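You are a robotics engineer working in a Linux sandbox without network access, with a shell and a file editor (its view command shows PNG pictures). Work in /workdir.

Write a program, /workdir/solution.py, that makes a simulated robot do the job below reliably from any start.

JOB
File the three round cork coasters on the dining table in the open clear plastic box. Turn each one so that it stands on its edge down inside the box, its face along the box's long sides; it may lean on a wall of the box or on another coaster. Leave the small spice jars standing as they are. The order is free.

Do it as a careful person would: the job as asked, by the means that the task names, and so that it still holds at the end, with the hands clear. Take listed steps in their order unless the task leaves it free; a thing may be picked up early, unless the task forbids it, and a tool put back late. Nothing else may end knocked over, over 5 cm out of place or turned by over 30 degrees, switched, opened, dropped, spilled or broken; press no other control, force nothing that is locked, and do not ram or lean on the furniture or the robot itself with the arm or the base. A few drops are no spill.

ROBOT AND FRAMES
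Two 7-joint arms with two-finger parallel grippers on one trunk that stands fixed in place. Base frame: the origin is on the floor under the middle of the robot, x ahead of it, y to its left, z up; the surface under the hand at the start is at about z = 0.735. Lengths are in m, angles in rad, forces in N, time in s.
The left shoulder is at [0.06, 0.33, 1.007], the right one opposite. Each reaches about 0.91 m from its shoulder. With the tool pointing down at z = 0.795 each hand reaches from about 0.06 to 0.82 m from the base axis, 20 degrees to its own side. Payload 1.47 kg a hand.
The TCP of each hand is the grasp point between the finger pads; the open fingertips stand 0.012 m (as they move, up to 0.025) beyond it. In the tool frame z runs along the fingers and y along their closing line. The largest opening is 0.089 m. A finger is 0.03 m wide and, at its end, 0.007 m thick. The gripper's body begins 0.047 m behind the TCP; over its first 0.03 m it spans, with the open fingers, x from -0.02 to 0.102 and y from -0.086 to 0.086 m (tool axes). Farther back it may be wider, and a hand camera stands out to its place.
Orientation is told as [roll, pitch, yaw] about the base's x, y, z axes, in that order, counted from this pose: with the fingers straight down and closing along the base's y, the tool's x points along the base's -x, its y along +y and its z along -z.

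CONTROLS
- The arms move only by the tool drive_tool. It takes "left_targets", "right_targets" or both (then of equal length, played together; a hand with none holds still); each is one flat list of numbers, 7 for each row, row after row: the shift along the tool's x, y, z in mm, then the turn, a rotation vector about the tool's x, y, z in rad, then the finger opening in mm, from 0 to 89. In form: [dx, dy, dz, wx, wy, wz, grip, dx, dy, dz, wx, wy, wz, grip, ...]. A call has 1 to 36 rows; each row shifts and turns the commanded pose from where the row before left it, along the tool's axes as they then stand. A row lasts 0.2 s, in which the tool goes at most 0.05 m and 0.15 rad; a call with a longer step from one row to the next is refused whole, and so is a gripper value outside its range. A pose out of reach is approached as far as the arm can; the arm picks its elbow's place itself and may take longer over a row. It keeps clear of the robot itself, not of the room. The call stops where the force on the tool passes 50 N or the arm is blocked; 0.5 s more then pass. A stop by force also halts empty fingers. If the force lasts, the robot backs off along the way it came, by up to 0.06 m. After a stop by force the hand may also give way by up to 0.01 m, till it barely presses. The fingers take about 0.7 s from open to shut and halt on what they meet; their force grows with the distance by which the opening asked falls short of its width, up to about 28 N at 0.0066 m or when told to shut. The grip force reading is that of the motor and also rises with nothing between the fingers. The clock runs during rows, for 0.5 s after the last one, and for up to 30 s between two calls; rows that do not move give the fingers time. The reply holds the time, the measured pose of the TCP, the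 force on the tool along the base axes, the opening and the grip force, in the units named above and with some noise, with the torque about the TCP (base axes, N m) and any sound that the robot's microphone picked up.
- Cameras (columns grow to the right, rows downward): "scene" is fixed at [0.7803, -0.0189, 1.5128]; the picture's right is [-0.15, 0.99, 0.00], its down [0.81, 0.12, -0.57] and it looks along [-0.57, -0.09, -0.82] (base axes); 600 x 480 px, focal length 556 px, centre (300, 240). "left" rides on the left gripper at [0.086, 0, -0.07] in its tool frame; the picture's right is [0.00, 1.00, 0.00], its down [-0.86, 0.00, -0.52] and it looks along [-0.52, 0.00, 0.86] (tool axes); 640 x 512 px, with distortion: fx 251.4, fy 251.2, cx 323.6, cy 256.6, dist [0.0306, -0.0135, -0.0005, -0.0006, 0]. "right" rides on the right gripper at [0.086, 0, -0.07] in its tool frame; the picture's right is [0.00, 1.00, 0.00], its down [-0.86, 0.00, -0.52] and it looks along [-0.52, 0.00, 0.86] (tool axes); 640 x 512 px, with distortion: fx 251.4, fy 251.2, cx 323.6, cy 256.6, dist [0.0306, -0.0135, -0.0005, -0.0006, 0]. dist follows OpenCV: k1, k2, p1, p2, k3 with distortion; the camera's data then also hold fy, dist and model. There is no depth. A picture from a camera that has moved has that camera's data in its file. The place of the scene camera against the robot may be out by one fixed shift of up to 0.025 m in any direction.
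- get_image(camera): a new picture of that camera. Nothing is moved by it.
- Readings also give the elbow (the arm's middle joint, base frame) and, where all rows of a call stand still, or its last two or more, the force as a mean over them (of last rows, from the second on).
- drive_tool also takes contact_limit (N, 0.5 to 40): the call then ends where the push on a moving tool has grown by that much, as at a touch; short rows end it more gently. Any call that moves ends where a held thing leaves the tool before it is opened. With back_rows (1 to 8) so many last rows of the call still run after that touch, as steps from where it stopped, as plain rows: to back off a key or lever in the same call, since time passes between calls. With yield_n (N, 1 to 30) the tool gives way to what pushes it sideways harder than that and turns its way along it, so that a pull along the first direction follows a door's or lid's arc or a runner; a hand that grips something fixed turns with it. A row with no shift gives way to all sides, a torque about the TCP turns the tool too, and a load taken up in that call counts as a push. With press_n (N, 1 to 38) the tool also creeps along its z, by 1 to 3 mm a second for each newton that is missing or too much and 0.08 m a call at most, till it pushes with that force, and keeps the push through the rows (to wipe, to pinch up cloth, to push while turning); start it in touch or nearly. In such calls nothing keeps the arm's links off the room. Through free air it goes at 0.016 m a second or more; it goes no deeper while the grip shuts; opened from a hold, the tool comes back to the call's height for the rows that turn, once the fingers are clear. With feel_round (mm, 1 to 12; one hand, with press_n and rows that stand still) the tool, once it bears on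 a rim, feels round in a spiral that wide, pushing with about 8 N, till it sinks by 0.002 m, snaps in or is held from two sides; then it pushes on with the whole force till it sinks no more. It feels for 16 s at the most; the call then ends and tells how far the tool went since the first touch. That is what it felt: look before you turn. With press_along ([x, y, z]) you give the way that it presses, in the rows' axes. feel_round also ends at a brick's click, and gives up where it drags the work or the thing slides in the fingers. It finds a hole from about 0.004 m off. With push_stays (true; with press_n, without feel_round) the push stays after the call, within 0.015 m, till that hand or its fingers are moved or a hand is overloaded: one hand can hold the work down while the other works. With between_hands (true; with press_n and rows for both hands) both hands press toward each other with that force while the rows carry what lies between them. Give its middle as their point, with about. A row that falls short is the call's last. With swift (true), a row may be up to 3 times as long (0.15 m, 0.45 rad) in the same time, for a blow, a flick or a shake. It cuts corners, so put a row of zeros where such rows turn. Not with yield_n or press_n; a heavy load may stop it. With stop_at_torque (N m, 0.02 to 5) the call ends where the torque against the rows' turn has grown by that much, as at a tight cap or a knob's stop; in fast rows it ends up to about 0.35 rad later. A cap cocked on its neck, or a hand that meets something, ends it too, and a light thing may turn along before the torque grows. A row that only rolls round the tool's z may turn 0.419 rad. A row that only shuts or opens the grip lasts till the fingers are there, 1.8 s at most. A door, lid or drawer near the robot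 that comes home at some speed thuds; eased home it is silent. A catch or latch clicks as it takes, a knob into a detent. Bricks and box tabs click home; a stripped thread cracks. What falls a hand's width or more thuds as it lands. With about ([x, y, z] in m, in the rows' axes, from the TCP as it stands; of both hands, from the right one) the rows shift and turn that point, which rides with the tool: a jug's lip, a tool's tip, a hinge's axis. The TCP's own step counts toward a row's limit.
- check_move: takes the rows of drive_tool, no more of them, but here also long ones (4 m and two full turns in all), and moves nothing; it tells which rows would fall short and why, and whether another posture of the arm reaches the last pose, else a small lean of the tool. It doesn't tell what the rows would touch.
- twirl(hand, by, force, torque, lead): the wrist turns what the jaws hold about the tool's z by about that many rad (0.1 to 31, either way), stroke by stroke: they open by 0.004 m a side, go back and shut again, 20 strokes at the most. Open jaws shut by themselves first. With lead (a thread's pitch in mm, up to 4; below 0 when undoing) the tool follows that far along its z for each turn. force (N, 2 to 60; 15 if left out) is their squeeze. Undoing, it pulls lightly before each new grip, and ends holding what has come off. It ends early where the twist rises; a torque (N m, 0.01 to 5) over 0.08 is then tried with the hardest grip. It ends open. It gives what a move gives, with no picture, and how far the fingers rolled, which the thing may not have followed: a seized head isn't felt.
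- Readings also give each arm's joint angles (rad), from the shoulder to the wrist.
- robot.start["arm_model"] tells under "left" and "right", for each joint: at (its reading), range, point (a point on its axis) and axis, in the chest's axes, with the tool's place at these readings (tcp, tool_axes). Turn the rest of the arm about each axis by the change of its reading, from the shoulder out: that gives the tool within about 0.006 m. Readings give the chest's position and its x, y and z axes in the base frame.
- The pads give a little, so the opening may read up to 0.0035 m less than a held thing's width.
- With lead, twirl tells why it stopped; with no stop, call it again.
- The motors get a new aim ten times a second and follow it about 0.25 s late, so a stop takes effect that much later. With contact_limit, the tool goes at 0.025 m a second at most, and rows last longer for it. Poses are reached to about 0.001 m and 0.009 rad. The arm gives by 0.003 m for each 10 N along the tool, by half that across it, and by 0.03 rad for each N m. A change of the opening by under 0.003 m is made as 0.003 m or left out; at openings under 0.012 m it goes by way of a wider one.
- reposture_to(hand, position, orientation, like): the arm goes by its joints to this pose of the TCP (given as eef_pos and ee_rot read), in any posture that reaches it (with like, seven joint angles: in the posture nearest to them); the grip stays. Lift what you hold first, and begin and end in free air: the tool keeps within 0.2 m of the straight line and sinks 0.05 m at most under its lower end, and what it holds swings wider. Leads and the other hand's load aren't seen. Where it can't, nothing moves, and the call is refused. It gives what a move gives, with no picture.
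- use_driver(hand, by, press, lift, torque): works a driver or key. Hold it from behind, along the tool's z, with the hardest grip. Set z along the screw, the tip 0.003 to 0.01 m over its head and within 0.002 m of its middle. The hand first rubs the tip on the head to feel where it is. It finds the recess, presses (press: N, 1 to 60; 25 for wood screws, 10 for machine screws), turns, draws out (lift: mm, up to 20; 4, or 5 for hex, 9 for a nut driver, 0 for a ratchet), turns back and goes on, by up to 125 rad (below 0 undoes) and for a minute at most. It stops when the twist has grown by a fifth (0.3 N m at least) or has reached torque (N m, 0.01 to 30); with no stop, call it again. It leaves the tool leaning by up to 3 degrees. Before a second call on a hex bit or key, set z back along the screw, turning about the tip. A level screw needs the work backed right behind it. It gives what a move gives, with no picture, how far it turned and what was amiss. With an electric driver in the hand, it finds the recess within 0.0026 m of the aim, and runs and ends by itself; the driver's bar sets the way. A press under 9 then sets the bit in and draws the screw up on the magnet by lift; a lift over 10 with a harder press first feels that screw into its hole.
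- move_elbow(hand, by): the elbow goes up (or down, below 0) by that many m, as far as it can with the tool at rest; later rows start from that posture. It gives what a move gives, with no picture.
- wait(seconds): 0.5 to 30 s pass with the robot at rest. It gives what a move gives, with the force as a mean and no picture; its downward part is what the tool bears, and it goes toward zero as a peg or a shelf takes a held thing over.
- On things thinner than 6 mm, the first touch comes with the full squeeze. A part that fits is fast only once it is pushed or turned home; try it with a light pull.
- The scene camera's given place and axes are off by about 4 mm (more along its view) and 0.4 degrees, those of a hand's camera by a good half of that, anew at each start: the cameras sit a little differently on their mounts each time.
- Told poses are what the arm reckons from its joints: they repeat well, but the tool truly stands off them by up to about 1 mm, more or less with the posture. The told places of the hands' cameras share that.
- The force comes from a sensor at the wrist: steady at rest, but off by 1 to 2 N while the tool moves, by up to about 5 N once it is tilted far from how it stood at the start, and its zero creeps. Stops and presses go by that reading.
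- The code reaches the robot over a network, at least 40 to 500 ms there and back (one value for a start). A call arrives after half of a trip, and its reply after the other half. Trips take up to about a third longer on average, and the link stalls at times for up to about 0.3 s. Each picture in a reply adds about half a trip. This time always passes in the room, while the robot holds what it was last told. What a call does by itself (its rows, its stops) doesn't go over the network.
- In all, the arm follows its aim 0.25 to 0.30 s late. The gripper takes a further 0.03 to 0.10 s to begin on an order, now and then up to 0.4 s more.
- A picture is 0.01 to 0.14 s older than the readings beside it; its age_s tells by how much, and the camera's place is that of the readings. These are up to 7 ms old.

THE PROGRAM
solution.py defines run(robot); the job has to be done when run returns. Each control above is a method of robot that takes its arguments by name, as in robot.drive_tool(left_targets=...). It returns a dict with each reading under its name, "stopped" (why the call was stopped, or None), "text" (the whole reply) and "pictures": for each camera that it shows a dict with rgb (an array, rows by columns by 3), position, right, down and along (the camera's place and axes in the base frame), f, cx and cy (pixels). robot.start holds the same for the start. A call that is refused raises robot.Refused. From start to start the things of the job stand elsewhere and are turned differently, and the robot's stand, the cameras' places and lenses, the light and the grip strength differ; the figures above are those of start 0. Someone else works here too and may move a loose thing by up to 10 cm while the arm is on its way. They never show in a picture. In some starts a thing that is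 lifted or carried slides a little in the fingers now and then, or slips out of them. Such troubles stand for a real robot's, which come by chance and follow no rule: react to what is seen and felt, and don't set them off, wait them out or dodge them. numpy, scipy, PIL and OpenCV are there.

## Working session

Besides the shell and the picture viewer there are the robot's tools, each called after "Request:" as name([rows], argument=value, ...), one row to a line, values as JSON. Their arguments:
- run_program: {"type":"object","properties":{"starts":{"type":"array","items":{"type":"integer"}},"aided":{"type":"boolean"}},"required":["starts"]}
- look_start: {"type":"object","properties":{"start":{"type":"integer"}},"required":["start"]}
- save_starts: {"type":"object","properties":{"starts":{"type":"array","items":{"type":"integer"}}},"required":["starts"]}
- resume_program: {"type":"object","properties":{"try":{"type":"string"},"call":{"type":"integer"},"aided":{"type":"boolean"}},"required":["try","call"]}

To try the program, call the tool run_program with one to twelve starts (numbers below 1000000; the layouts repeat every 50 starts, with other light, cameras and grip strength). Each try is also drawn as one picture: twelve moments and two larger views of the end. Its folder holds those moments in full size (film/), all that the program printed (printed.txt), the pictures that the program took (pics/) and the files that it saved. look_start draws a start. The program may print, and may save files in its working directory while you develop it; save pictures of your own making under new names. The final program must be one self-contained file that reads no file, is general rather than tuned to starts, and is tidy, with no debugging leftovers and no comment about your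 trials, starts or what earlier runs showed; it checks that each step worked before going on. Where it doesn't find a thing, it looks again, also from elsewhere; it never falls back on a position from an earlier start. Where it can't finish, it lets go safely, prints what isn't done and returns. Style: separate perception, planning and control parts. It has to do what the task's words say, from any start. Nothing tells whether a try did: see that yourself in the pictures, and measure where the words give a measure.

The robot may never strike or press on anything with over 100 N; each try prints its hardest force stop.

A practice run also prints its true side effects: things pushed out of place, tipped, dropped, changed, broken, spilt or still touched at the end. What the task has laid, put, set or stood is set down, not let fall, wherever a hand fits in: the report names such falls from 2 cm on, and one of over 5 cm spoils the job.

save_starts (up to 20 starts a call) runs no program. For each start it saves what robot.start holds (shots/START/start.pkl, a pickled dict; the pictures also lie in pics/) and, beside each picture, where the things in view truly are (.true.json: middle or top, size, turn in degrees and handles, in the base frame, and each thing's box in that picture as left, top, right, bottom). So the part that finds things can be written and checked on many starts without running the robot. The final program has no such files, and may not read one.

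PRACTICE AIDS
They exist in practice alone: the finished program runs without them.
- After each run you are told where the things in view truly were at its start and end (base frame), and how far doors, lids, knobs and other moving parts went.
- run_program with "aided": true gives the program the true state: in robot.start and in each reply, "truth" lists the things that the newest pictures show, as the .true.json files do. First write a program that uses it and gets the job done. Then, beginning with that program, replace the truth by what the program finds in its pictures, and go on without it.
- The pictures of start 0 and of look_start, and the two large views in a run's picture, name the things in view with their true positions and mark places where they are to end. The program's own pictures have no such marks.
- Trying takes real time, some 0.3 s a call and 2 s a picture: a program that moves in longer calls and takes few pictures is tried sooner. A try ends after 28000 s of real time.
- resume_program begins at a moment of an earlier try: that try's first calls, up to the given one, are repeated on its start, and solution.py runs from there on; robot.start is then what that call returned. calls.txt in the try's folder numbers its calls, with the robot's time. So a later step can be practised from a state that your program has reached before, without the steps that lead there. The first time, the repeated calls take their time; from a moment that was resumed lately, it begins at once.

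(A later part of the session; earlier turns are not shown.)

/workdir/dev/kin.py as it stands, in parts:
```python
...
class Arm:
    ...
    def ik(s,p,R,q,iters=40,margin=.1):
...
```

View /workdir/dev/v.png

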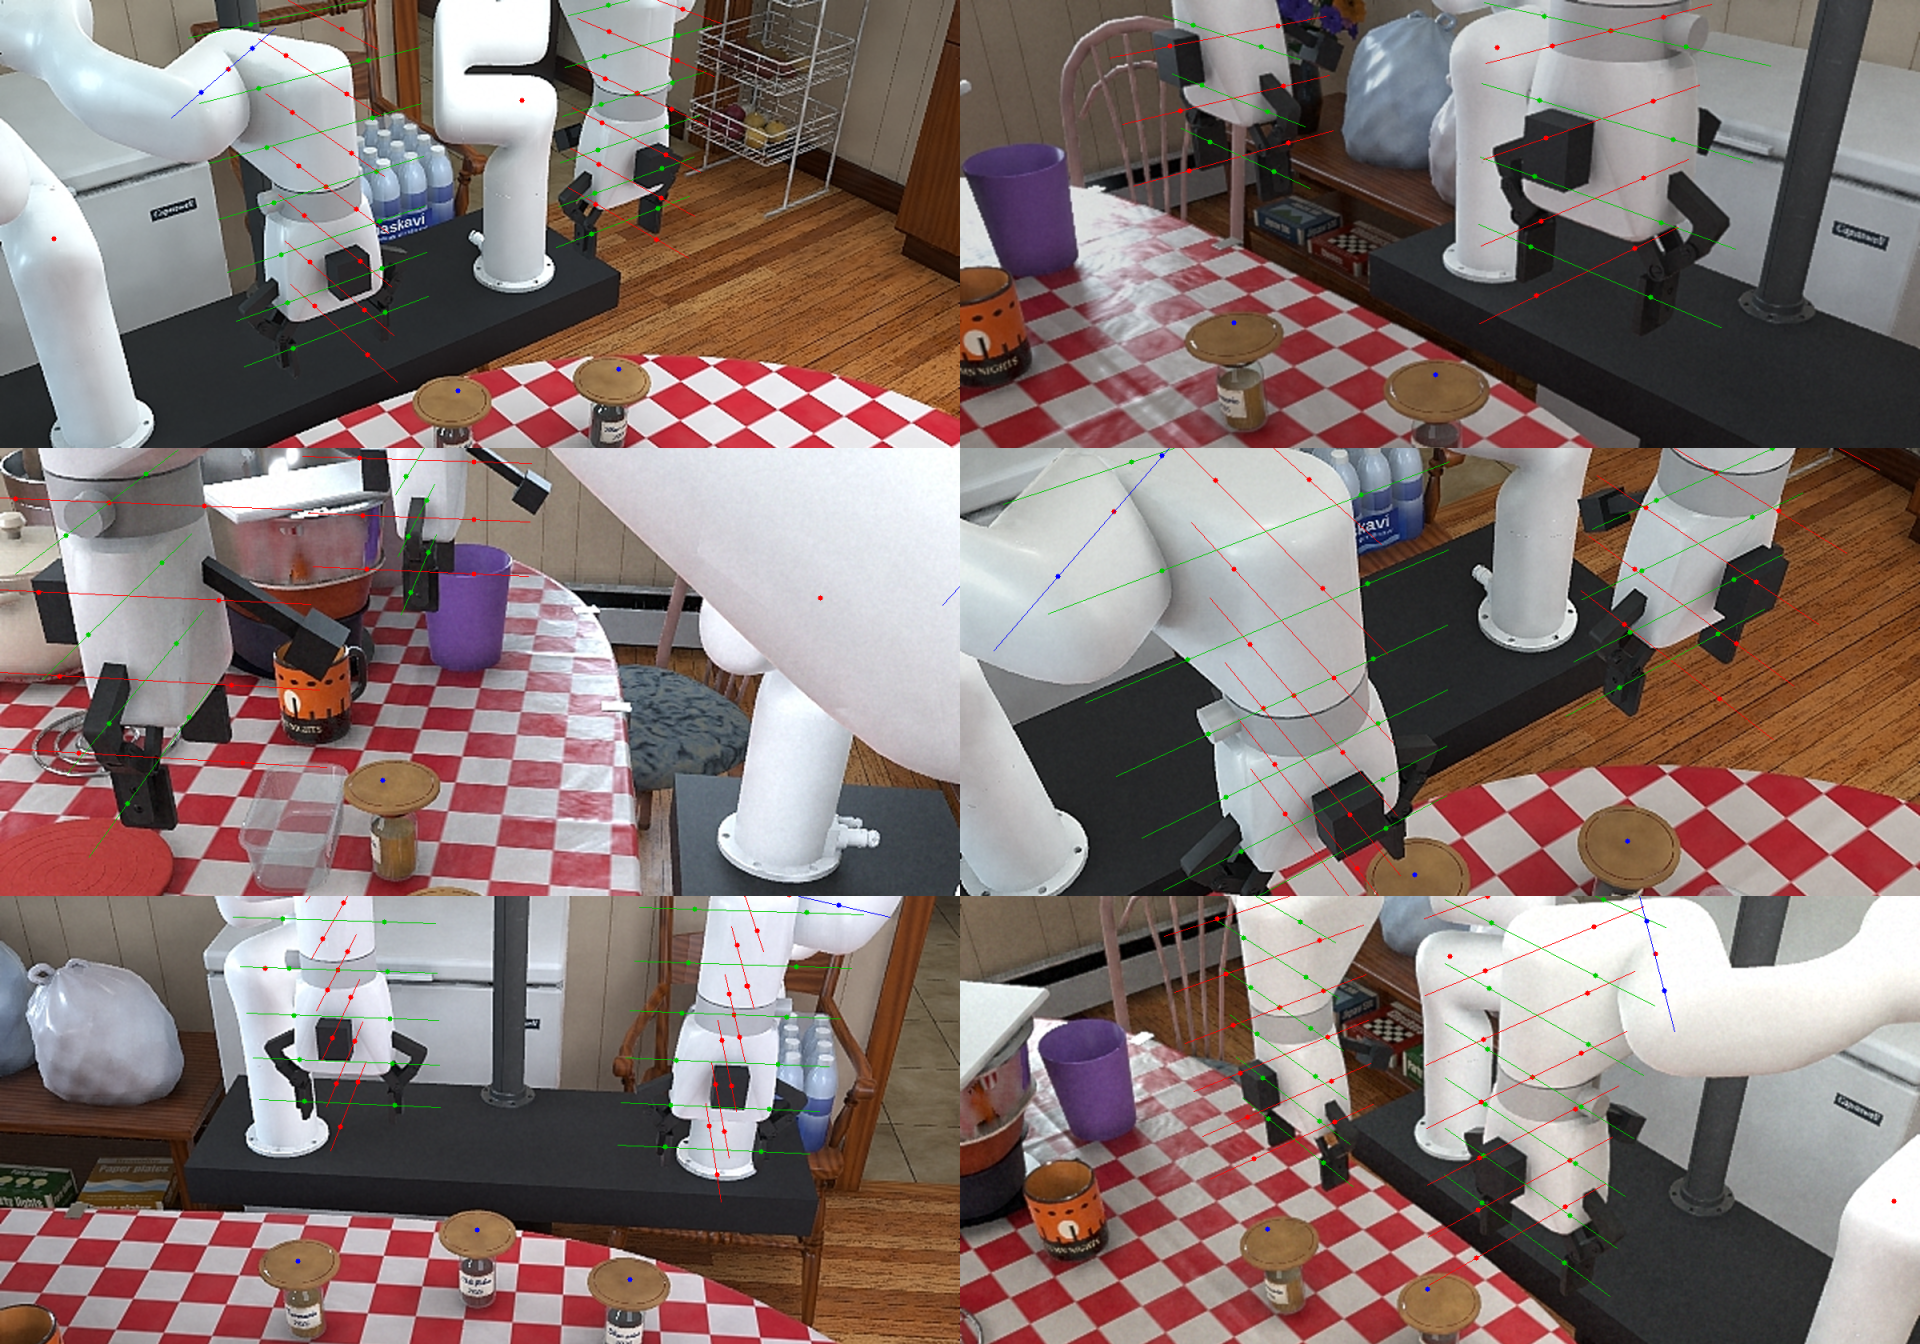

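```bash
mkdir -p /workdir/src; cd /workdir; cat > src/a_head.py <<'E'
"""File the cork coasters that lie on the spice jars upright in the clear box.

Each coaster is pinched by its faces where it overhangs its jar, turned upright, stood on the
floor of the box by touch and left leaning on a long wall or on the coaster before it.
Lengths are in metres, angles in radians, places in the robot's base frame.
"""
import itertools
from collections import namedtuple

import cv2
import numpy as np
from scipy.optimize import least_squares
from scipy.spatial.transform import Rotation

# ======================================================================================
# The things, the hand and shared geometry
# ======================================================================================

TABLE = 0.735
COASTERS = 3
COASTER_RADIUS, COASTER_THICKNESS = 0.047, 0.006
JAR_RADIUS, JAR_TOP = 0.023, TABLE + 0.096
BOX_HALF = np.array([0.081, 0.045])
BOX_FLOOR, BOX_RIM = TABLE + 0.004, TABLE + 0.061

HANDS = ("left", "right")
SIDE = {"left": 1, "right": -1}
FULL_OPENING = 0.089
TOOL_DOWN = np.diag([-1.0, 1.0, -1.0])
CAMERA_PLACE = np.array([0.086, 0.0, -0.07])
CAMERA_PITCH = np.radians(31)
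UP = np.array([0.0, 0.0, 1.0])

Pose = namedtuple("Pose", "p R")
Disc = namedtuple("Disc", "centre normal")


def unit(v):
    v = np.asarray(v, float)
    return v / np.maximum(np.linalg.norm(v, axis=-1, keepdims=True), 1e-12)


def heading(angle):
    return np.array([np.cos(angle), np.sin(angle), 0.0])


def turn(rotvec):
    return Rotation.from_rotvec(rotvec).as_matrix()


def frame(z, y):
    """Tool axes with the fingers along z and their closing line as near to y as can be."""
    z = unit(z)
    y = unit(y - z * np.dot(y, z))
    return np.column_stack([np.cross(y, z), y, z])


def shifted(pose, by):
    return Pose(pose.p + by, pose.R)


def plane_axes(normal):
    """Two axes of the plane with this normal; the second one points up the slope."""
    level = np.cross(UP, normal)
    level = unit(level) if np.linalg.norm(level) > 1e-6 else heading(0)
    return level, np.cross(normal, level)


def slope(disc):
    """Angle of the disc against the table: 0 lying, pi/2 standing."""
    return np.arccos(min(1.0, abs(disc.normal[2])))


def flat_distance(a, b):
    return np.linalg.norm((np.asarray(a) - b)[..., :2], axis=-1)


class Box(namedtuple("Box", "x y yaw")):
    """The box's place on the table; its own axes are long, short and up."""

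    @property
    def centre(self):
        return np.array([self.x, self.y, 0.0])

    @property
    def axes(self):
        return turn(UP * self.yaw)

    def to_base(self, points):
        return np.asarray(points) @ self.axes.T + self.centre

    def to_own(self, points):
        return (np.asarray(points) - self.centre) @ self.axes


E
cat > src/c_plan.py <<'E'
# ======================================================================================
# Planning: the arms' kinematics, what they could touch, and the choice of ways
# ======================================================================================

PINCH_OPENING = 0.024
PINCH_REACH = 0.050          # from the TCP to the middle of a pinched coaster
STAND_OFF = 0.045            # way in from beside a coaster
HOVER = 0.115                # height over a grasp at which the hand travels
ENTRY = 0.125                # height of a coaster's foot over the box's floor before it goes in
LAST_DROP = 0.018            # the part of the way down that is felt
FIRST_LANE, LANE_PITCH = 0.024, 0.010
FIRST_LEAN, NEXT_LEAN = np.radians(12), np.radians(8)
CLEARANCE, COMFORT = 0.008, 0.04

# Balls (x, y, z, radius) that cover the hand in its own axes, with nearly shut fingers.
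HAND_BALLS = np.array(
    [(x, y, 0.012, 0.012) for x in (-0.007, 0.007) for y in (-0.008, 0.008)]
    + [(0, s * y, z, r) for s in (-1, 1) for y, z, r in
       ((0.018, -0.018, 0.020), (0.042, -0.048, 0.022), (0.025, -0.074, 0.034), (0.022, -0.112, 0.040))]
    + [(-0.040, 0, -0.092, 0.032), (0.055, 0, -0.100, 0.020), (0.088, 0, -0.076, 0.028),
       (0, 0, -0.158, 0.062), (0, 0, -0.205, 0.048), (0, 0, -0.252, 0.052)])
OPEN_FINGER_BALLS = np.array([(0, s * y, z, r) for s in (-1, 1) for y, z, r in
                              ((0.049, 0.0, 0.016), (0.060, -0.030, 0.022), (0.068, -0.060, 0.022))])

Cylinder = namedtuple("Cylinder", "centre axis radius half_height")
Plan = namedtuple("Plan", "cost hand legs details")


def coaster_solid(disc):
    return Cylinder(disc.centre, disc.normal, COASTER_RADIUS, COASTER_THICKNESS / 2)


def column(place, radius, top):
    return Cylinder(np.array([place[0], place[1], (top + TABLE) / 2]), UP, radius, (top - TABLE) / 2)


def held_balls(grip):
    """Balls round the rim of a pinched coaster whose middle is at grip in the hand's axes."""
    angles = np.linspace(0, 2 * np.pi, 16, endpoint=False)
    ring = (COASTER_RADIUS - 0.005) * np.column_stack([np.cos(angles), 0 * angles, np.sin(angles)])
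    return np.column_stack([ring + grip, np.full(len(ring), 0.006)])


class Arm:
    """Kinematics of one arm; every method works on many postures at once."""

    def __init__(self, start, hand):
        model = start["arm_model"][hand]
        chest, chest_axes = np.array(start["chest position"]), np.array(start["chest axes"])
        self.rest, self.limits = np.array(model["at"]), np.array(model["range"])
        self.points = np.array(model["point"]) @ chest_axes + chest
        self.axes = unit(np.array(model["axis"]) @ chest_axes)
        tool_axes = Rotation.from_matrix((np.array(model["tool_axes"]) @ chest_axes).T).as_matrix()
        self.tool = Pose(np.array(model["tcp"]) @ chest_axes + chest, tool_axes)
        self.shoulder = self.points[0]
        self.cross = np.array([np.cross(np.eye(3), axis) for axis in self.axes])

    def chain(self, q):
        """A point on each joint's axis, the axes, and the tool's pose."""
        change = (q - self.rest)[..., None, None]
        joints = np.eye(3) + np.sin(change) * self.cross + (1 - np.cos(change)) * (self.cross @ self.cross)
        R, shift = np.tile(np.eye(3), (len(q), 1, 1)), np.zeros((len(q), 3))
        points, axes = np.zeros((2, len(q), 7, 3))
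        for i in range(7):
            points[:, i], axes[:, i] = R @ self.points[i] + shift, R @ self.axes[i]
            R = R @ joints[:, i]
            shift = points[:, i] - R @ self.points[i]
        return points, axes, Pose(R @ self.tool.p + shift, R @ self.tool.R)

    def follow(self, q, path):
        """Postures along tool paths, moving the joints as little as possible, as the robot does."""
        postures, reached = [], np.ones(len(q), bool)
        for step in range(path.p.shape[1]):
            before = q
            for _ in range(3):
                points, axes, tool = self.chain(q)
                twist = np.cross(tool.R, path.R[:, step], axis=1).sum(axis=2) / 2
                miss = np.concatenate([path.p[:, step] - tool.p, 0.25 * twist], axis=1)
                Jt = np.concatenate([np.cross(axes, tool.p[:, None] - points), 0.25 * axes], axis=2)
                move = Jt @ np.linalg.solve(Jt.transpose(0, 2, 1) @ Jt + 2e-5 * np.eye(6), miss[..., None])
                q = q + np.clip(move[..., 0], -0.4, 0.4)
            reached &= (np.linalg.norm(miss, axis=1) < 0.002) & (np.abs(q - before).max(axis=1) < 0.55)
            postures.append(q)
        return np.stack(postures, axis=1), reached

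    def balls(self, q, load=None):
        """Centres and radii of balls that cover the arm, from the shoulder out to its load."""
        points, axes, tool = self.chain(q)
        shoulder, elbow, wrist, across = points[:, 0], points[:, 3], points[:, 4], axes[:, 5]
        back = axes[:, 4] * np.sign(np.sum(axes[:, 4] * (elbow - wrist), axis=1, keepdims=True))
        links = [((shoulder + elbow) / 2, 0.075), (elbow, 0.085), (wrist + 0.25 * back, 0.06),
                 (wrist + 0.16 * back, 0.06), (wrist + 0.08 * back, 0.075),
                 (wrist + 0.06 * across, 0.052), (wrist - 0.06 * across, 0.052),
                 ((wrist + tool.p - 0.22 * tool.R[:, :, 2]) / 2, 0.052)]
        own = HAND_BALLS if load is None else np.vstack([HAND_BALLS, load])
        carried = tool.p[:, None] + own[:, :3] @ tool.R.transpose(0, 2, 1)
        centres = np.concatenate([np.stack([c for c, _ in links], axis=1), carried], axis=1)
        return centres, np.concatenate([[r for _, r in links], own[:, 3]])

    def strain(self, q):
        """0 for an easy posture, 1 or more near a joint's end or with the elbow stretched."""
        spare = np.minimum(q - self.limits[:, 0], self.limits[:, 1] - q).min(axis=-1)
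        points = self.chain(q)[0]
        span = np.linalg.norm(points[:, 4] - points[:, 0], axis=-1)
        return np.maximum(np.clip((0.35 - spare) / 0.27, 0, None), np.clip((span - 0.61) / 0.033, 0, None))


def solid_distance(excess):
    """Signed distance from a solid, given by how much a point exceeds it in each direction."""
    return np.linalg.norm(np.maximum(excess, 0), axis=-1) + np.minimum(excess.max(axis=-1), 0)


class Room(namedtuple("Room", "solids box other_arm")):
    """What an arm has to keep clear of: cylinders, the box, the other arm and the table."""

    def without(self, place, radius=0.03):
        return self._replace(solids=[s for s in self.solids if flat_distance(s.centre, place) > radius])

    def clearance(self, arm, q, load=None):
        centres, radii = arm.balls(q, load)
        gaps = [centres[..., 2] - TABLE + CLEARANCE]
        for solid in self.solids:
            offset = centres - solid.centre
            along = offset @ solid.axis
            across = np.sqrt(np.maximum(np.sum(offset ** 2, axis=-1) - along ** 2, 0))
            gaps.append(solid_distance(np.stack([across - solid.radius, abs(along) - solid.half_height], -1)))
        if self.box is not None:
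            gaps.append(solid_distance(abs(self.box.to_own(centres) - UP * TABLE) - [*BOX_HALF, BOX_RIM - TABLE]))
        gap = (np.min(gaps, axis=0) - radii).min(axis=1)

        others, other_radii = self.other_arm
        apart = np.sum(centres ** 2, -1)[..., None] + np.sum(others ** 2, -1) - 2 * centres @ others.T
        gap = np.minimum(gap, (np.sqrt(abs(apart)) - other_radii - radii[:, None]).min(axis=(1, 2)) - 0.03)
        outer, outer_radii = centres[:, 3:], radii[3:]
        trunk = np.hypot(flat_distance(outer, arm.shoulder), np.maximum(outer[..., 2] - arm.shoulder[2], 0))
        gap = np.minimum(gap, (trunk - 0.08 - outer_radii).min(axis=1))
        upper_arm = np.linalg.norm(centres[:, 8:, None] - centres[:, None, :2], axis=-1) - radii[:2]
        return np.minimum(gap, (upper_arm - radii[8:, None]).min(axis=(1, 2)))


def glide(start, end, steps, long_way=False, ease=False):
    """Tool poses from start to end: straight, swinging the fingers' direction while rolling about it."""
    t = np.linspace(0, 1, steps + 1)[1:]
    if ease:
        t = t - np.sin(2 * np.pi * t) / (4 * np.pi)
    axis = np.cross(start.R[:, 2], end.R[:, 2])
    swing = unit(axis) * np.arctan2(np.linalg.norm(axis), start.R[:, 2] @ end.R[:, 2])
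    rest = (turn(swing) @ start.R).T @ end.R
    roll = np.arctan2(rest[1, 0], rest[0, 0])
    if long_way:
        roll -= 2 * np.pi * np.sign(roll)
    R = turn(t[:, None] * swing) @ start.R @ turn(t[:, None] * UP * roll)
    return Pose(start.p + t[:, None] * (end.p - start.p), R)


# One stretch of a way: where it ends, whether it rolls the long way round, what is near, what is held.
Leg = namedtuple("Leg", "end long_way room load", defaults=(False, None, None))
Way = namedtuple("Way", "cost q pose legs details")


def extend(arm, options, steps):
    """Try out options (way so far, further legs, their price, details); return the ways that work, best first."""
    ways = [Way(way.cost + price, way.q, way.pose, way.legs + list(legs), {**way.details, **details})
            for way, legs, price, details in options]
    for index, count in zip(range(-len(steps), 0), steps):
        if not ways:
            break
        paths = [glide(way.pose, way.legs[index].end, count, way.legs[index].long_way) for way in ways]
        start = np.array([way.q for way in ways])
        postures, reached = arm.follow(start, Pose(*map(np.array, zip(*paths))))
        kept = []
        for way, q in itertools.compress(zip(ways, postures), reached):
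            leg = way.legs[index]
            strain = arm.strain(q)
            if strain.max() > max(1, strain[0]) or strain[-1] > 1:
                continue
            gap = leg.room.clearance(arm, q, leg.load)
            if gap.min() < min(CLEARANCE, gap[0]) or gap[-1] < CLEARANCE:
                continue
            travel = np.abs(np.diff(np.vstack([way.q, q]), axis=0)).sum()
            price = 0.04 * travel + 0.6 * strain.max() ** 2 + max(0, 1 - gap.min() / COMFORT) ** 2
            kept.append(way._replace(cost=way.cost + price, q=q[-1], pose=leg.end))
        ways = kept
    return sorted(ways, key=lambda way: way.cost)


def travel(arm, way, goals, room, load=None):
    """Ways on to any of the goals (pose, price, details), rolling the hand either way round."""
    options = [(way, [Leg(pose, long_way, room, load)], price, details)
               for pose, price, details in goals for long_way in (False, True)]
    return extend(arm, options, [24])


def pinch_poses(disc, R):
    """Over, beside and at a coaster that is taken with the hand's axes R."""
    lifted = disc.normal * np.sign(disc.normal[2]) * 0.001
    at = Pose(disc.centre + lifted - R[:, 2] * PINCH_REACH, R)
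    beside = shifted(at, -R[:, 2] * STAND_OFF)
    return shifted(beside, UP * HOVER), beside, at


def plan_pinch(arm, way, disc, room):
    """Ways to pinch a coaster on its jar from the robot's side and to lift it."""
    near = room.without(disc.centre)
    outward = np.arctan2(*(disc.centre - arm.shoulder)[1::-1])
    options = []
    for off, sign, long_way in itertools.product(np.radians(np.arange(-70, 71, 10)), (1, -1), (False, True)):
        R = frame(heading(outward + off), sign * UP)
        over, beside, at = pinch_poses(disc, R)
        legs = [Leg(over, long_way, room), Leg(beside, False, near), Leg(at, False, near),
                Leg(shifted(at, UP * HOVER), False, near, held_balls(UP * PINCH_REACH))]
        options.append((way, legs, 0.3 * off ** 2, {"pinch": R}))
    return extend(arm, options, [24, 5, 3, 4])


# Where a coaster is to stand: the wall it leans to (+1 or -1 along the box's short axis), its
# foot's distance from the box's middle line, its lean; the hand's slant in its plane and its facing.
Slot = namedtuple("Slot", "wall lane lean slant facing")


def slot_poses(box, slot, grip):
    """Hand poses over the box, inside its rim, just over its floor and at the floor."""
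    wall = slot.wall * box.axes[:, 1]
    rise = UP * np.cos(slot.lean) + wall * np.sin(slot.lean)
    normal = np.cross(rise, box.axes[:, 0])
    R = frame(turn(normal * slot.slant) @ -rise, slot.facing * normal)
    foot = box.centre + wall * slot.lane + UP * BOX_FLOOR
    at = Pose(foot + rise * COASTER_RADIUS - R @ grip, R)
    inward = -wall * 0.010
    return (shifted(at, rise * ENTRY + inward), shifted(at, rise * 0.04 + inward),
            shifted(at, rise * LAST_DROP), at)


def free_lanes(box, filed):
    """For each long wall: the next lane, the lean to hold there, and how many stand there already."""
    lanes = {wall: (FIRST_LANE, FIRST_LEAN, 0) for wall in (1, -1)}
    for disc in filed:
        centre, rise = box.to_own(disc.centre), plane_axes(disc.normal)[1] @ box.axes
        wall = 1 if rise[1] > 0 else -1
        lane = wall * (centre[1] - rise[1] * COASTER_RADIUS) - LANE_PITCH
        lanes[wall] = (min(lanes[wall][0], lane), NEXT_LEAN, lanes[wall][2] + 1)
    return lanes


def plan_filing(arm, ways, box, filed, room, grip):
    """Ways on from these ways that stand the pinched coaster in the box."""
    load = held_balls(grip)
    outside = room._replace(box=None, solids=[s for s in room.solids if not any(s.centre is d.centre for d in filed)])
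    options = []
    for way, (wall, (lane, lean, count)), slant, facing, long_way in itertools.product(
            ways, free_lanes(box, filed).items(), np.radians([0, -12, 12, -24, 24]), (1, -1), (False, True)):
        slot = Slot(wall, lane, lean, slant, facing)
        over, _, _, at = slot_poses(box, slot, grip)
        legs = [Leg(over, long_way, room, load), Leg(shifted(at, UP * 0.002), False, outside, load)]
        options.append((way, legs, 0.5 * count + 2 * slant ** 2, {"slot": slot}))
    return extend(arm, options, [24, 5])


E
cat > dev/plan_test.py <<'E'
import sys,json,pickle,time
for f in ('a_head','c_plan'): exec(open(f'src/{f}.py').read())
np.set_printoptions(precision=2,suppress=True,linewidth=200)
def park(h): return Pose(np.array([.30,SIDE[h]*.44,1.10]),turn(UP*-SIDE[h]*.7)@TOOL_DOWN)
def survey(h): return Pose(np.array([.52,SIDE[h]*.17,1.06]),turn([0,.17,0])@TOOL_DOWN)
for s in map(int,sys.argv[1:]):
    st=pickle.load(open(f'shots/{s}/start.pkl','rb')); T=json.load(open(f'shots/{s}/pics/000_scene.true.json'))['things']
    arms={h:Arm(st,h) for h in HANDS}; q={h:arms[h].rest for h in HANDS}; pose={h:arms[h].tool for h in HANDS}
    todo=[Disc(np.array(t['centre']),UP) for t in T if t['name']=='cork coaster']; jars=[d.centre for d in todo]
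    b=[t for t in T if t['name']=='food box' and 'centre' in t][0]; box=Box(*b['centre'][:2],np.radians(b['yaw'])); filed=[]
    def room(h,skip=None):
        o='left' if h=='right' else 'right'; c,r=arms[o].balls(q[o][None],OPEN_FINGER_BALLS)
        return Room([coaster_solid(d) for d in todo+filed if d is not skip]+[column(j,JAR_RADIUS,JAR_TOP) for j in jars]+[column([-.03,0],.04,1.6),column(arms[o].shoulder,.08,1.08)],box,(c[0],r))
    def here(h): return Way(0,q[h],pose[h],[],{})
    def go(h,p):
        w=travel(arms[h],here(h),[(p,0,{})],room(h))
        if not w: print('  cannot go',h,p.p,q[h]); return
        q[h],pose[h]=w[0].q,w[0].pose
    for h in HANDS: go(h,survey(h))
    for h in HANDS: go(h,park(h))
    print('start',s,np.array(box))
    while todo:
        t0=time.time(); best=None
        for d in sorted(todo,key=lambda d:flat_distance(d.centre,box.centre)):
            for h in HANDS:
                w=plan_pinch(arms[h],here(h),d,room(h))
                w2=plan_filing(arms[h],w[:4],box,filed,room(h,d),UP*PINCH_REACH)
                if w2 and (best is None or w2[0].cost<best[0].cost): best=(w2[0],h,d,len(w),len(w2))
            if best and best[0].cost<2.5: break
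        if not best: print('  FAILED'); break
        w,h,d,n1,n2=best; R=w.details['pinch']; sl=w.details['slot']
        print('  ',h,d.centre[:2],'cost %.2f'%w.cost,n1,n2,'az %.0f'%np.degrees(np.arctan2(R[1,2],R[0,2])),'y',R[2,1].round(),np.array(sl),w.q,'%.1fs'%(time.time()-t0))
        todo=[x for x in todo if x is not d]
        wall=sl.wall*box.axes[:,1]; rise=UP*np.cos(.26)+wall*np.sin(.26)
        filed.append(Disc(box.centre+wall*sl.lane+UP*BOX_FLOOR+rise*.047,np.cross(rise,box.axes[:,0])))
        over=w.legs[-2].end; Q,_=arms[h].follow(w.q[None],Pose(*[x[None] for x in glide(w.pose,over,5)])); q[h],pose[h]=Q[0,-1],over
        go(h,park(h))
E
time python3 dev/plan_test.py 0 1 2 3 4 6 7 13 15 22 26 34
```

```text
start 0 [ 0.51 -0.04 -1.08]
   left [0.45 0.13] cost 1.32 8 24 az -77 y -1.0 [1.   0.02 0.21 0.   1.  ] [ 0.91  0.72 -0.5   1.46  0.54  1.2   2.32] 0.3s
   right [ 0.45 -0.25] cost 1.88 8 17 az 62 y 1.0 [ 1.    0.01  0.14  0.21 -1.  ] [ 1.35  1.4  -1.63  1.54  1.48  1.87  0.92] 0.3s
   right [ 0.37 -0.05] cost 3.75 1 1 az 82 y 1.0 [ 1.    0.    0.14  0.42 -1.  ] [ 1.25  1.56 -1.76  1.59  1.77  2.15  0.86] 0.1s
  cannot go right [ 0.52 -0.17  1.06] [ 1.43 -0.44 -0.87  2.13 -0.35  1.33 -2.44]
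start 1 [0.68 0.12 2.86]
   left [0.45 0.18] cost 1.29 8 36 az -71 y -1.0 [-1.    0.02  0.21  0.    1.  ] [ 0.24  0.79 -0.07  1.28  0.29  1.11 -0.22] 0.3s
   right [ 0.45 -0.2 ] cost 1.42 8 10 az 68 y 1.0 [1.   0.02 0.21 0.21 1.  ] [ 0.64  0.82 -0.05  1.32  0.    0.71  0.91] 0.3s
  FAILED
  cannot go right [ 0.52 -0.17  1.06] [ 1.39 -0.58 -0.82  2.15 -0.42  1.42 -2.41]
start 2 [0.52 0.02 2.71]
   left [0.45 0.18] cost 1.26 7 40 az -71 y -1.0 [-1.    0.02  0.21  0.    1.  ] [ 0.37  0.42  0.08  1.89  0.24  0.85 -0.16] 0.3s
   right [ 0.45 -0.2 ] cost 1.25 7 55 az 68 y 1.0 [1.   0.02 0.21 0.   1.  ] [0.3  0.32 0.3  2.11 0.03 0.54 0.98] 0.4s
  FAILED
  cannot go left [0.52 0.17 1.06] [ 1.09 -0.75 -0.62  2.22 -0.41  1.58 -2.53]
start 3 [ 0.55  0.21 -1.57]
   left [0.45 0.23] cost 1.19 8 54 az -64 y -1.0 [1.   0.02 0.21 0.   1.  ] [ 0.01  0.58  0.25  1.61 -0.1   1.17  1.85] 0.3s
   left [0.37 0.05] cost 2.45 1 14 az -82 y -1.0 [-1.    0.02  0.21  0.21  1.  ] [-0.28  0.18  0.66  2.31 -0.64  0.67  2.46] 0.2s
   right [ 0.45 -0.15] cost 1.88 8 30 az 65 y 1.0 [-1.    0.01  0.14  0.21 -1.  ] [ 0.54  0.82  0.42  1.38 -0.37  0.77  2.59] 0.2s
  cannot go right [ 0.52 -0.17  1.06] [ 1.03 -0.61 -0.74  2.11 -0.4   1.52 -2.73]
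start 4 [ 0.51 -0.12 -3.02]
   right [ 0.45 -0.25] cost 1.22 8 44 az 62 y 1.0 [1.   0.02 0.21 0.   1.  ] [-0.02  0.22  0.32  2.21  0.22  0.7   0.01] 0.2s
   right [ 0.37 -0.05] cost 2.22 1 11 az 82 y 1.0 [-1.    0.02  0.21  0.    1.  ] [-0.16  0.54  0.87  1.91 -0.67  1.09  0.92] 0.1s
   left [0.45 0.13] cost 1.73 8 37 az -67 y -1.0 [-1.    0.01  0.14  0.    1.  ] [ 0.25  0.61  0.56  1.72 -0.31  0.8   1.04] 0.2s
start 6 [0.71 0.02 1.22]
   left [0.5  0.13] cost 1.20 10 36 az -64 y -1.0 [ 1.    0.02  0.21  0.   -1.  ] [ 0.46  0.69 -0.02  1.5  -0.01  0.74  1.68] 0.3s
   left [ 0.42 -0.05] cost 1.98 1 10 az -77 y -1.0 [ 1.    0.01  0.14  0.   -1.  ] [ 0.76  0.86 -0.48  1.27  0.42  0.96  1.46] 0.2s
   left [ 0.5  -0.25] cost 2.40 3 19 az -13 y -1.0 [ 1.    0.    0.14  0.   -1.  ] [ 0.37  0.85  0.11  1.21 -0.12  0.95  1.73] 0.3s
start 7 [ 0.55 -0.27  1.64]
   right [ 0.45 -0.25] cost 1.38 8 56 az 62 y 1.0 [ 1.    0.02  0.21 -0.21  1.  ] [-1.66 -0.78  1.6   2.36  1.31  1.05  0.62] 0.3s
   left [0.45 0.13] cost 2.21 8 15 az -67 y -1.0 [ 1.    0.01  0.14  0.42 -1.  ] [ 0.66  0.85  0.28  1.37 -0.09  0.53  2.49] 0.3s
   left [ 0.37 -0.05] cost 3.67 1 4 az -81 y -1.0 [ 1.    0.    0.14  0.42 -1.  ] [ 1.02  0.87 -0.23  1.3   0.53  0.61  2.13] 0.1s
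start 13 [0.72 0.16 1.24]
   left [0.5  0.18] cost 1.36 9 40 az -79 y -1.0 [ 1.    0.02  0.21  0.   -1.  ] [ 0.75  0.68 -0.62  1.67  0.58  0.75  1.13] 0.2s
   left [ 0.5 -0.2] cost 1.91 4 26 az -10 y -1.0 [ 1.    0.01  0.14 -0.21 -1.  ] [ 0.4   0.68 -0.1   1.52 -0.2   0.82  1.7 ] 0.5s
   left [0.42 0.  ] cost 2.46 3 30 az -73 y -1.0 [ 1.    0.    0.14  0.   -1.  ] [ 0.68  0.81 -0.61  1.43  0.56  0.93  1.18] 0.2s
  cannot go left [0.3  0.44 1.1 ] [ 2.41 -0.46 -1.8   1.53 -0.35  1.65 -2.53]
start 15 [ 0.77  0.09 -3.  ]
   left [0.5  0.18] cost 1.87 8 6 az 11 y 1.0 [-1.    0.02  0.21  0.21  1.  ] [ 0.51  0.86 -0.38  1.3   0.54  0.8   0.12] 0.2s
   right [ 0.5 -0.2] cost 1.85 8 3 az 66 y 1.0 [1.   0.02 0.21 0.42 1.  ] [ 0.73  1.05 -0.43  1.06  0.6   0.66  0.1 ] 0.4s
   left [0.42 0.  ] cost 2.63 2 6 az 27 y -1.0 [-1.    0.01  0.14  0.21  1.  ] [ 0.03  0.91  0.41  1.21 -0.37  0.84  0.62] 0.2s
  cannot go right [ 0.52 -0.17  1.06] [ 1.45 -0.36 -0.88  2.09 -0.29  1.29 -2.46]
start 22 [0.71 0.1  1.55]
   left [0.45 0.18] cost 1.24 8 40 az -71 y -1.0 [ 1.    0.02  0.21  0.   -1.  ] [ 0.37  0.59  0.01  1.66 -0.12  0.69  2.01] 0.3s
   right [ 0.45 -0.2 ] cost 2.15 8 12 az 68 y 1.0 [ 1.    0.01  0.14 -0.42  1.  ] [ 0.61  0.9  -0.13  1.21  0.57  0.77  1.74] 0.3s
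  FAILED
  cannot go right [ 0.52 -0.17  1.06] [ 1.44 -0.41 -0.88  2.12 -0.32  1.31 -2.45]
start 26 [ 0.46 -0.02 -1.5 ]
   right [ 0.45 -0.2 ] cost 1.27 8 38 az 68 y 1.0 [ 1.    0.02  0.21  0.   -1.  ] [0.49 0.53 0.1  1.68 0.05 1.11 2.06] 0.4s
   left [0.45 0.18] cost 1.74 8 40 az -71 y -1.0 [1.   0.01 0.14 0.   1.  ] [ 0.41  0.51  0.28  1.75 -0.05  1.01  2.33] 0.4s
  FAILED
  cannot go left [0.52 0.17 1.06] [ 1.23 -0.43 -0.72  2.14 -0.29  1.34 -2.51]
start 34 [ 0.72  0.14 -1.66]
   left [0.5  0.23] cost 1.24 9 36 az -63 y -1.0 [-1.    0.02  0.21  0.    1.  ] [ 0.3   0.59  0.01  1.67 -0.08  0.68  1.85] 0.2s
   left [0.42 0.05] cost 2.12 3 30 az -78 y -1.0 [-1.    0.01  0.14  0.    1.  ] [ 0.59  0.73 -0.38  1.48  0.29  0.86  1.62] 0.2s
   left [ 0.5  -0.15] cost 2.46 6 28 az -8 y -1.0 [-1.    0.    0.14  0.    1.  ] [ 0.18  0.73  0.16  1.42 -0.18  0.87  1.88] 0.3s
real	0m10.271s
user	0m10.232s
sys	0m0.128s
```

```bash
cd /workdir; cat > dev/t5.py <<'E'
import sys,json,pickle,time
exec(open('dev/base.py').read()); exec(open('dev/kin.py').read()); OldArm=Arm
for f in ('a_head','c_plan'): exec(open(f'src/{f}.py').read())
np.set_printoptions(precision=2,suppress=True,linewidth=200)
st=pickle.load(open(f'shots/1/start.pkl','rb'))
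a=Arm(st,'left'); o=OldArm(st,'left'); rng=np.random.default_rng(0)
far=(np.array([[5.,5,5]]),np.array([.1]))
for dy in (0,.05,-.05):
  c=np.array([.37,dy,.834]); jars=[c+[.08,.18,0],c+[.08,-.2,0]]
  room=Room([column(j,JAR_RADIUS,JAR_TOP) for j in jars]+[column([-.03,0],.04,1.6),column([.06,-.33],.08,1.08)],None,far)
  way=Way(0,a.rest,a.tool,[],{})
  for az in range(-110,50,10):
    out=[]
    for sg in (1,-1):
        R=frame(heading(np.radians(az)),sg*UP); over,beside,at=pinch_poses(Disc(c,UP),R)
        q,ok=o.ik(beside.p,R,rng.uniform(a.limits[:,0],a.limits[:,1],(200,7)))
        q=q[ok&(a.chain(q)[0][:,3,2]>1.0)]
        if not len(q): out.append('none'); continue
        g=room.clearance(a,q); s=a.strain(q); sc=.6*s**2+np.maximum(0,1-g/.04)**2; i=sc.argmin()
        Q,r=a.follow(a.rest[None],Pose(*[np.concatenate([x,y])[None] for x,y in zip(glide(a.tool,over,24),glide(over,beside,5))]))
        out.append('%s gap %.3f str %.2f | direct %s gap %.3f str %.2f wz %.2f'%(q[i] if sg>0 else '',g[i],s[i],r[0],room.clearance(a,Q[0]).min(),a.strain(Q[0]).max(),a.chain(Q[0,-1:])[0][0,4,2]))
    print(dy,az,*out)
E
python3 dev/t5.py
```

```text
0 -110 [ 2.11 -1.18 -2.1   2.24  0.52  1.   -0.8 ] gap -0.046 str 0.00 | direct True gap -0.046 str 0.00 wz 0.91  gap -0.046 str 0.00 | direct True gap -0.046 str 6.53 wz 0.91
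0 -100 [-1.31  1.41  1.13  2.47  0.28  0.69 -0.65] gap -0.016 str 0.00 | direct True gap -0.016 str 0.00 wz 0.91  gap -0.028 str 0.00 | direct True gap -0.028 str 6.73 wz 0.91
0 -90 [ 0.54  0.57 -0.56  2.54  1.66  1.85 -1.45] gap -0.024 str 0.00 | direct True gap -0.024 str 0.00 wz 0.91  gap -0.014 str 0.00 | direct True gap -0.014 str 6.51 wz 0.91
0 -80 [-0.86  0.6   0.76  2.7   1.56  1.17 -1.58] gap -0.024 str 0.00 | direct True gap -0.024 str 14.07 wz 0.85  gap 0.019 str 0.00 | direct True gap 0.019 str 6.29 wz 0.91
0 -70 [-1.47  1.3   1.13  2.81  1.56  0.41 -1.87] gap 0.006 str 0.01 | direct True gap -0.049 str 13.57 wz 0.84  gap 0.030 str 0.01 | direct True gap -0.022 str 5.48 wz 0.90
0 -60 [-1.26  1.01  0.98  2.91  1.94  0.87 -2.17] gap 0.007 str 0.37 | direct True gap -0.043 str 11.93 wz 0.81  gap 0.008 str 0.16 | direct True gap -0.084 str 4.28 wz 0.89
0 -50 [-1.43  1.41  0.82  2.93  2.07  0.73 -2.69] gap -0.024 str 0.46 | direct True gap -0.050 str 6.14 wz 0.77  gap -0.024 str 0.50 | direct True gap -0.057 str 2.10 wz 0.81
0 -40 [ 2.85  1.08 -0.9   2.95 -2.06  0.97 -0.76] gap -0.016 str 0.55 | direct True gap -0.057 str 8.83 wz 0.76  gap -0.016 str 0.71 | direct True gap -0.058 str 3.63 wz 0.76
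0 -30 [-0.5  -0.7   2.26  2.9  -1.93  1.13 -1.19] gap 0.007 str 0.35 | direct True gap -0.066 str 1.75 wz 0.88  gap 0.012 str 0.28 | direct True gap -0.055 str 1.68 wz 0.80
0 -20 [ 0.4   0.8   0.98  2.87 -2.28  2.22 -1.81] gap 0.010 str 0.23 | direct True gap -0.025 str 1.23 wz 0.90  gap 0.007 str 0.20 | direct True gap -0.037 str 1.44 wz 0.86
0 -10 [ 0.01 -1.46  2.02  2.75 -0.56  0.33 -2.18] gap -0.010 str 0.00 | direct True gap -0.032 str 0.61 wz 0.91  gap -0.008 str 0.00 | direct True gap -0.008 str 0.94 wz 0.87
0 0 [-0.15 -1.34  2.01  2.58 -0.5   0.58 -2.29] gap -0.039 str 0.00 | direct True gap -0.071 str 0.10 wz 0.91  gap -0.039 str 0.00 | direct True gap -0.039 str 0.34 wz 0.87
0 10 [-2.72 -1.54 -1.9   2.35 -2.39  2.83 -2.16] gap -0.035 str 0.29 | direct True gap -0.040 str 0.00 wz 0.91  gap -0.035 str 0.28 | direct True gap -0.081 str 0.00 wz 0.88
0 20 [ 0.85  0.98  0.86  2.05 -1.58  2.28 -1.82] gap -0.023 str 0.00 | direct True gap -0.033 str 0.00 wz 0.91  gap -0.023 str 0.00 | direct True gap -0.089 str 0.00 wz 0.89
0 30 [-2.52 -1.54 -1.85  1.86 -2.08  2.83 -2.01] gap 0.010 str 0.28 | direct True gap 0.003 str 0.00 wz 0.91  gap 0.011 str 0.30 | direct True gap 0.001 str 0.00 wz 0.91
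0 40 [ 1.48  0.93  0.05  1.61 -1.04  1.95 -2.05] gap -0.018 str 0.00 | direct True gap -0.020 str 0.00 wz 0.90  gap -0.018 str 0.00 | direct True gap -0.021 str 0.00 wz 0.91
0.05 -110 [ 0.46  0.8  -0.63  2.11  1.34  2.08 -1.38] gap -0.046 str 0.00 | direct True gap -0.046 str 0.00 wz 0.91  gap -0.046 str 0.00 | direct True gap -0.046 str 6.71 wz 0.91
0.05 -100 [ 1.78 -1.23 -2.06  2.44  0.41  0.88 -0.77] gap -0.016 str 0.00 | direct True gap -0.016 str 0.00 wz 0.91  gap -0.028 str 0.00 | direct True gap -0.028 str 6.94 wz 0.91
0.05 -90 [-1.42  1.08  1.07  2.6   0.74  0.8  -1.06] gap -0.024 str 0.00 | direct True gap -0.024 str 0.00 wz 0.91  gap -0.014 str 0.00 | direct True gap -0.014 str 5.98 wz 0.91
0.05 -80 [ 0.89  0.82 -1.    2.7   1.83  2.24 -1.49] gap -0.024 str 0.00 | direct True gap -0.024 str 14.02 wz 0.85  gap 0.019 str 0.00 | direct True gap 0.019 str 5.73 wz 0.90
0.05 -70 [-1.18  0.61  0.84  2.84  1.54  1.12 -1.68] gap 0.006 str 0.13 | direct True gap -0.042 str 14.07 wz 0.85  gap 0.015 str 0.13 | direct True gap -0.029 str 5.52 wz 0.90
0.05 -60 [ 1.65 -0.91 -2.15  2.95  1.66  0.83 -1.95] gap -0.017 str 0.54 | direct True gap -0.098 str 13.94 wz 0.85  gap -0.016 str 0.53 | direct True gap -0.075 str 5.73 wz 0.90
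0.05 -50 [ 1.48 -1.23 -2.28  3.01  1.82  0.64 -2.37] gap -0.044 str 0.73 | direct True gap -0.074 str 12.08 wz 0.81  gap -0.044 str 0.72 | direct True gap -0.132 str 2.88 wz 0.85
0.05 -40 [ 0.03 -1.35  2.43  3.02 -1.88  0.66 -0.52] gap -0.060 str 0.79 | direct True gap -0.078 str 7.90 wz 0.76  gap -0.060 str 0.81 | direct True gap -0.084 str 3.98 wz 0.77
0.05 -30 [-0.09 -1.07  2.2   2.99 -1.76  0.73 -0.97] gap -0.027 str 0.68 | direct True gap -0.119 str 2.35 wz 0.87  gap -0.025 str 0.65 | direct True gap -0.083 str 2.07 wz 0.81
0.05 -20 [-0.22 -0.84  2.14  2.91 -1.58  0.87 -1.32] gap -0.006 str 0.39 | direct True gap -0.061 str 1.77 wz 0.91  gap -0.006 str 0.39 | direct True gap -0.074 str 1.94 wz 0.88
0.05 -10 [ 0.06 -1.32  2.04  2.87 -0.78  0.39 -1.94] gap 0.007 str 0.22 | direct True gap -0.026 str 1.09 wz 0.91  gap 0.007 str 0.23 | direct True gap -0.034 str 1.40 wz 0.88
0.05 0 [-0.01 -1.36  2.06  2.74 -0.38  0.53 -2.32] gap -0.019 str 0.00 | direct True gap -0.033 str 0.50 wz 0.91  gap -0.019 str 0.00 | direct True gap -0.019 str 0.77 wz 0.87
0.05 10 [ 0.62  0.96  1.02  2.43 -1.67  2.34 -1.69] gap -0.033 str 0.00 | direct True gap -0.033 str 0.00 wz 0.91  gap -0.033 str 0.00 | direct True gap -0.033 str 0.11 wz 0.88
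0.05 20 [-2.36 -0.9  -2.27  2.23 -1.5   2.24 -1.71] gap -0.037 str 0.00 | direct True gap -0.041 str 0.00 wz 0.91  gap -0.037 str 0.00 | direct True gap -0.103 str 0.00 wz 0.89
0.05 30 [-2.45 -1.13 -2.13  2.01 -1.54  2.47 -1.73] gap -0.002 str 0.00 | direct True gap -0.016 str 0.00 wz 0.91  gap -0.003 str 0.00 | direct True gap -0.014 str 0.00 wz 0.91
0.05 40 [ 1.13  0.88  0.44  1.81 -1.18  2.09 -1.86] gap 0.019 str 0.00 | direct True gap 0.019 str 0.00 wz 0.91  gap 0.021 str 0.00 | direct True gap 0.018 str 0.00 wz 0.91
-0.05 -110 [ 0.75  0.82 -0.68  2.14  1.62  2.05 -1.27] gap -0.046 str 0.00 | direct True gap -0.046 str 0.00 wz 0.91  gap -0.046 str 0.00 | direct True gap -0.046 str 6.34 wz 0.91
-0.05 -100 [-2.52 -0.65  2.63  2.34  1.66  1.86 -1.34] gap -0.016 str 0.00 | direct True gap -0.016 str 0.00 wz 0.91  gap -0.028 str 0.00 | direct True gap -0.028 str 6.53 wz 0.91
-0.05 -90 [ 1.94 -1.36 -1.96  2.59  0.89  0.42 -1.16] gap -0.024 str 0.00 | direct True gap -0.024 str 0.00 wz 0.91  gap -0.014 str 0.00 | direct True gap -0.014 str 6.97 wz 0.91
-0.05 -80 [ 1.9  -1.37 -1.95  2.67  1.43  0.36 -1.67] gap -0.024 str 0.00 | direct True gap -0.024 str 13.89 wz 0.85  gap 0.019 str 0.00 | direct True gap 0.019 str 7.11 wz 0.91
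-0.05 -70 [ 2.06 -1.06 -2.08  2.76  1.92  0.76 -2.04] gap 0.006 str 0.00 | direct True gap -0.025 str 12.09 wz 0.81  gap 0.044 str 0.00 | direct True gap -0.019 str 4.87 wz 0.89
-0.05 -60 [ 1.94 -1.38 -2.15  2.81  2.16  0.68 -2.54] gap 0.026 str 0.00 | direct True gap -0.035 str 11.18 wz 0.79  gap 0.026 str 0.04 | direct True gap -0.035 str 1.81 wz 0.84
-0.05 -50 [-0.4  -1.23  2.25  2.9  -2.29  1.13 -0.55] gap 0.012 str 0.33 | direct True gap -0.030 str 7.01 wz 0.76  gap 0.012 str 0.34 | direct False gap -0.039 str 2.77 wz 0.78
-0.05 -40 [-0.13 -1.42  2.13  2.79 -2.13  0.6  -0.62] gap 0.023 str 0.00 | direct False gap -0.066 str 4.88 wz 0.79  gap 0.022 str 0.43 | direct True gap -0.033 str 3.26 wz 0.76
-0.05 -30 [-2.57 -0.57 -2.37  2.87 -2.41  1.94 -1.76] gap 0.023 str 0.21 | direct True gap -0.023 str 1.43 wz 0.88  gap 0.023 str 0.21 | direct True gap -0.035 str 1.29 wz 0.80
-0.05 -20 [-0.    1.47  0.96  2.79  2.95  2.44 -2.68] gap 0.009 str 0.93 | direct True gap -0.006 str 0.71 wz 0.90  gap 0.009 str 0.14 | direct True gap -0.004 str 1.00 wz 0.85
-0.05 -10 [ 0.37  1.22  1.12  2.59 -2.44  2.5  -2.14] gap -0.033 str 0.00 | direct True gap -0.064 str 0.24 wz 0.91  gap -0.033 str 0.00 | direct True gap -0.033 str 0.51 wz 0.87
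-0.05 0 [-2.71 -1.42 -1.95  2.4  -2.47  2.67 -2.23] gap -0.019 str 0.02 | direct True gap -0.027 str 0.02 wz 0.91  gap -0.021 str 0.00 | direct True gap -0.064 str 0.00 wz 0.88
-0.05 10 [ 1.1   0.8   0.59  2.1  -1.57  2.   -1.88] gap -0.034 str 0.00 | direct True gap -0.040 str 0.00 wz 0.91  gap -0.034 str 0.00 | direct True gap -0.109 str 0.00 wz 0.89
-0.05 20 [ 1.34  0.83  0.32  1.88 -1.36  1.93 -1.96] gap 0.006 str 0.00 | direct True gap -0.008 str 0.00 wz 0.91  gap 0.007 str 0.00 | direct True gap -0.007 str 0.00 wz 0.91
-0.05 30 [-0.74 -1.39  2.07  1.73 -0.27  1.32 -2.6 ] gap -0.025 str 0.00 | direct True gap -0.038 str 0.00 wz 0.90  gap -0.025 str 0.00 | direct True gap -0.039 str 0.00 wz 0.90
-0.05 40 [-2.05 -1.23 -2.41  1.32 -1.54  2.39 -2.07] gap -0.060 str 0.00 | direct True gap -0.060 str 0.00 wz 0.90  gap -0.060 str 0.00 | direct True gap -0.060 str 0.00 wz 0.90
```

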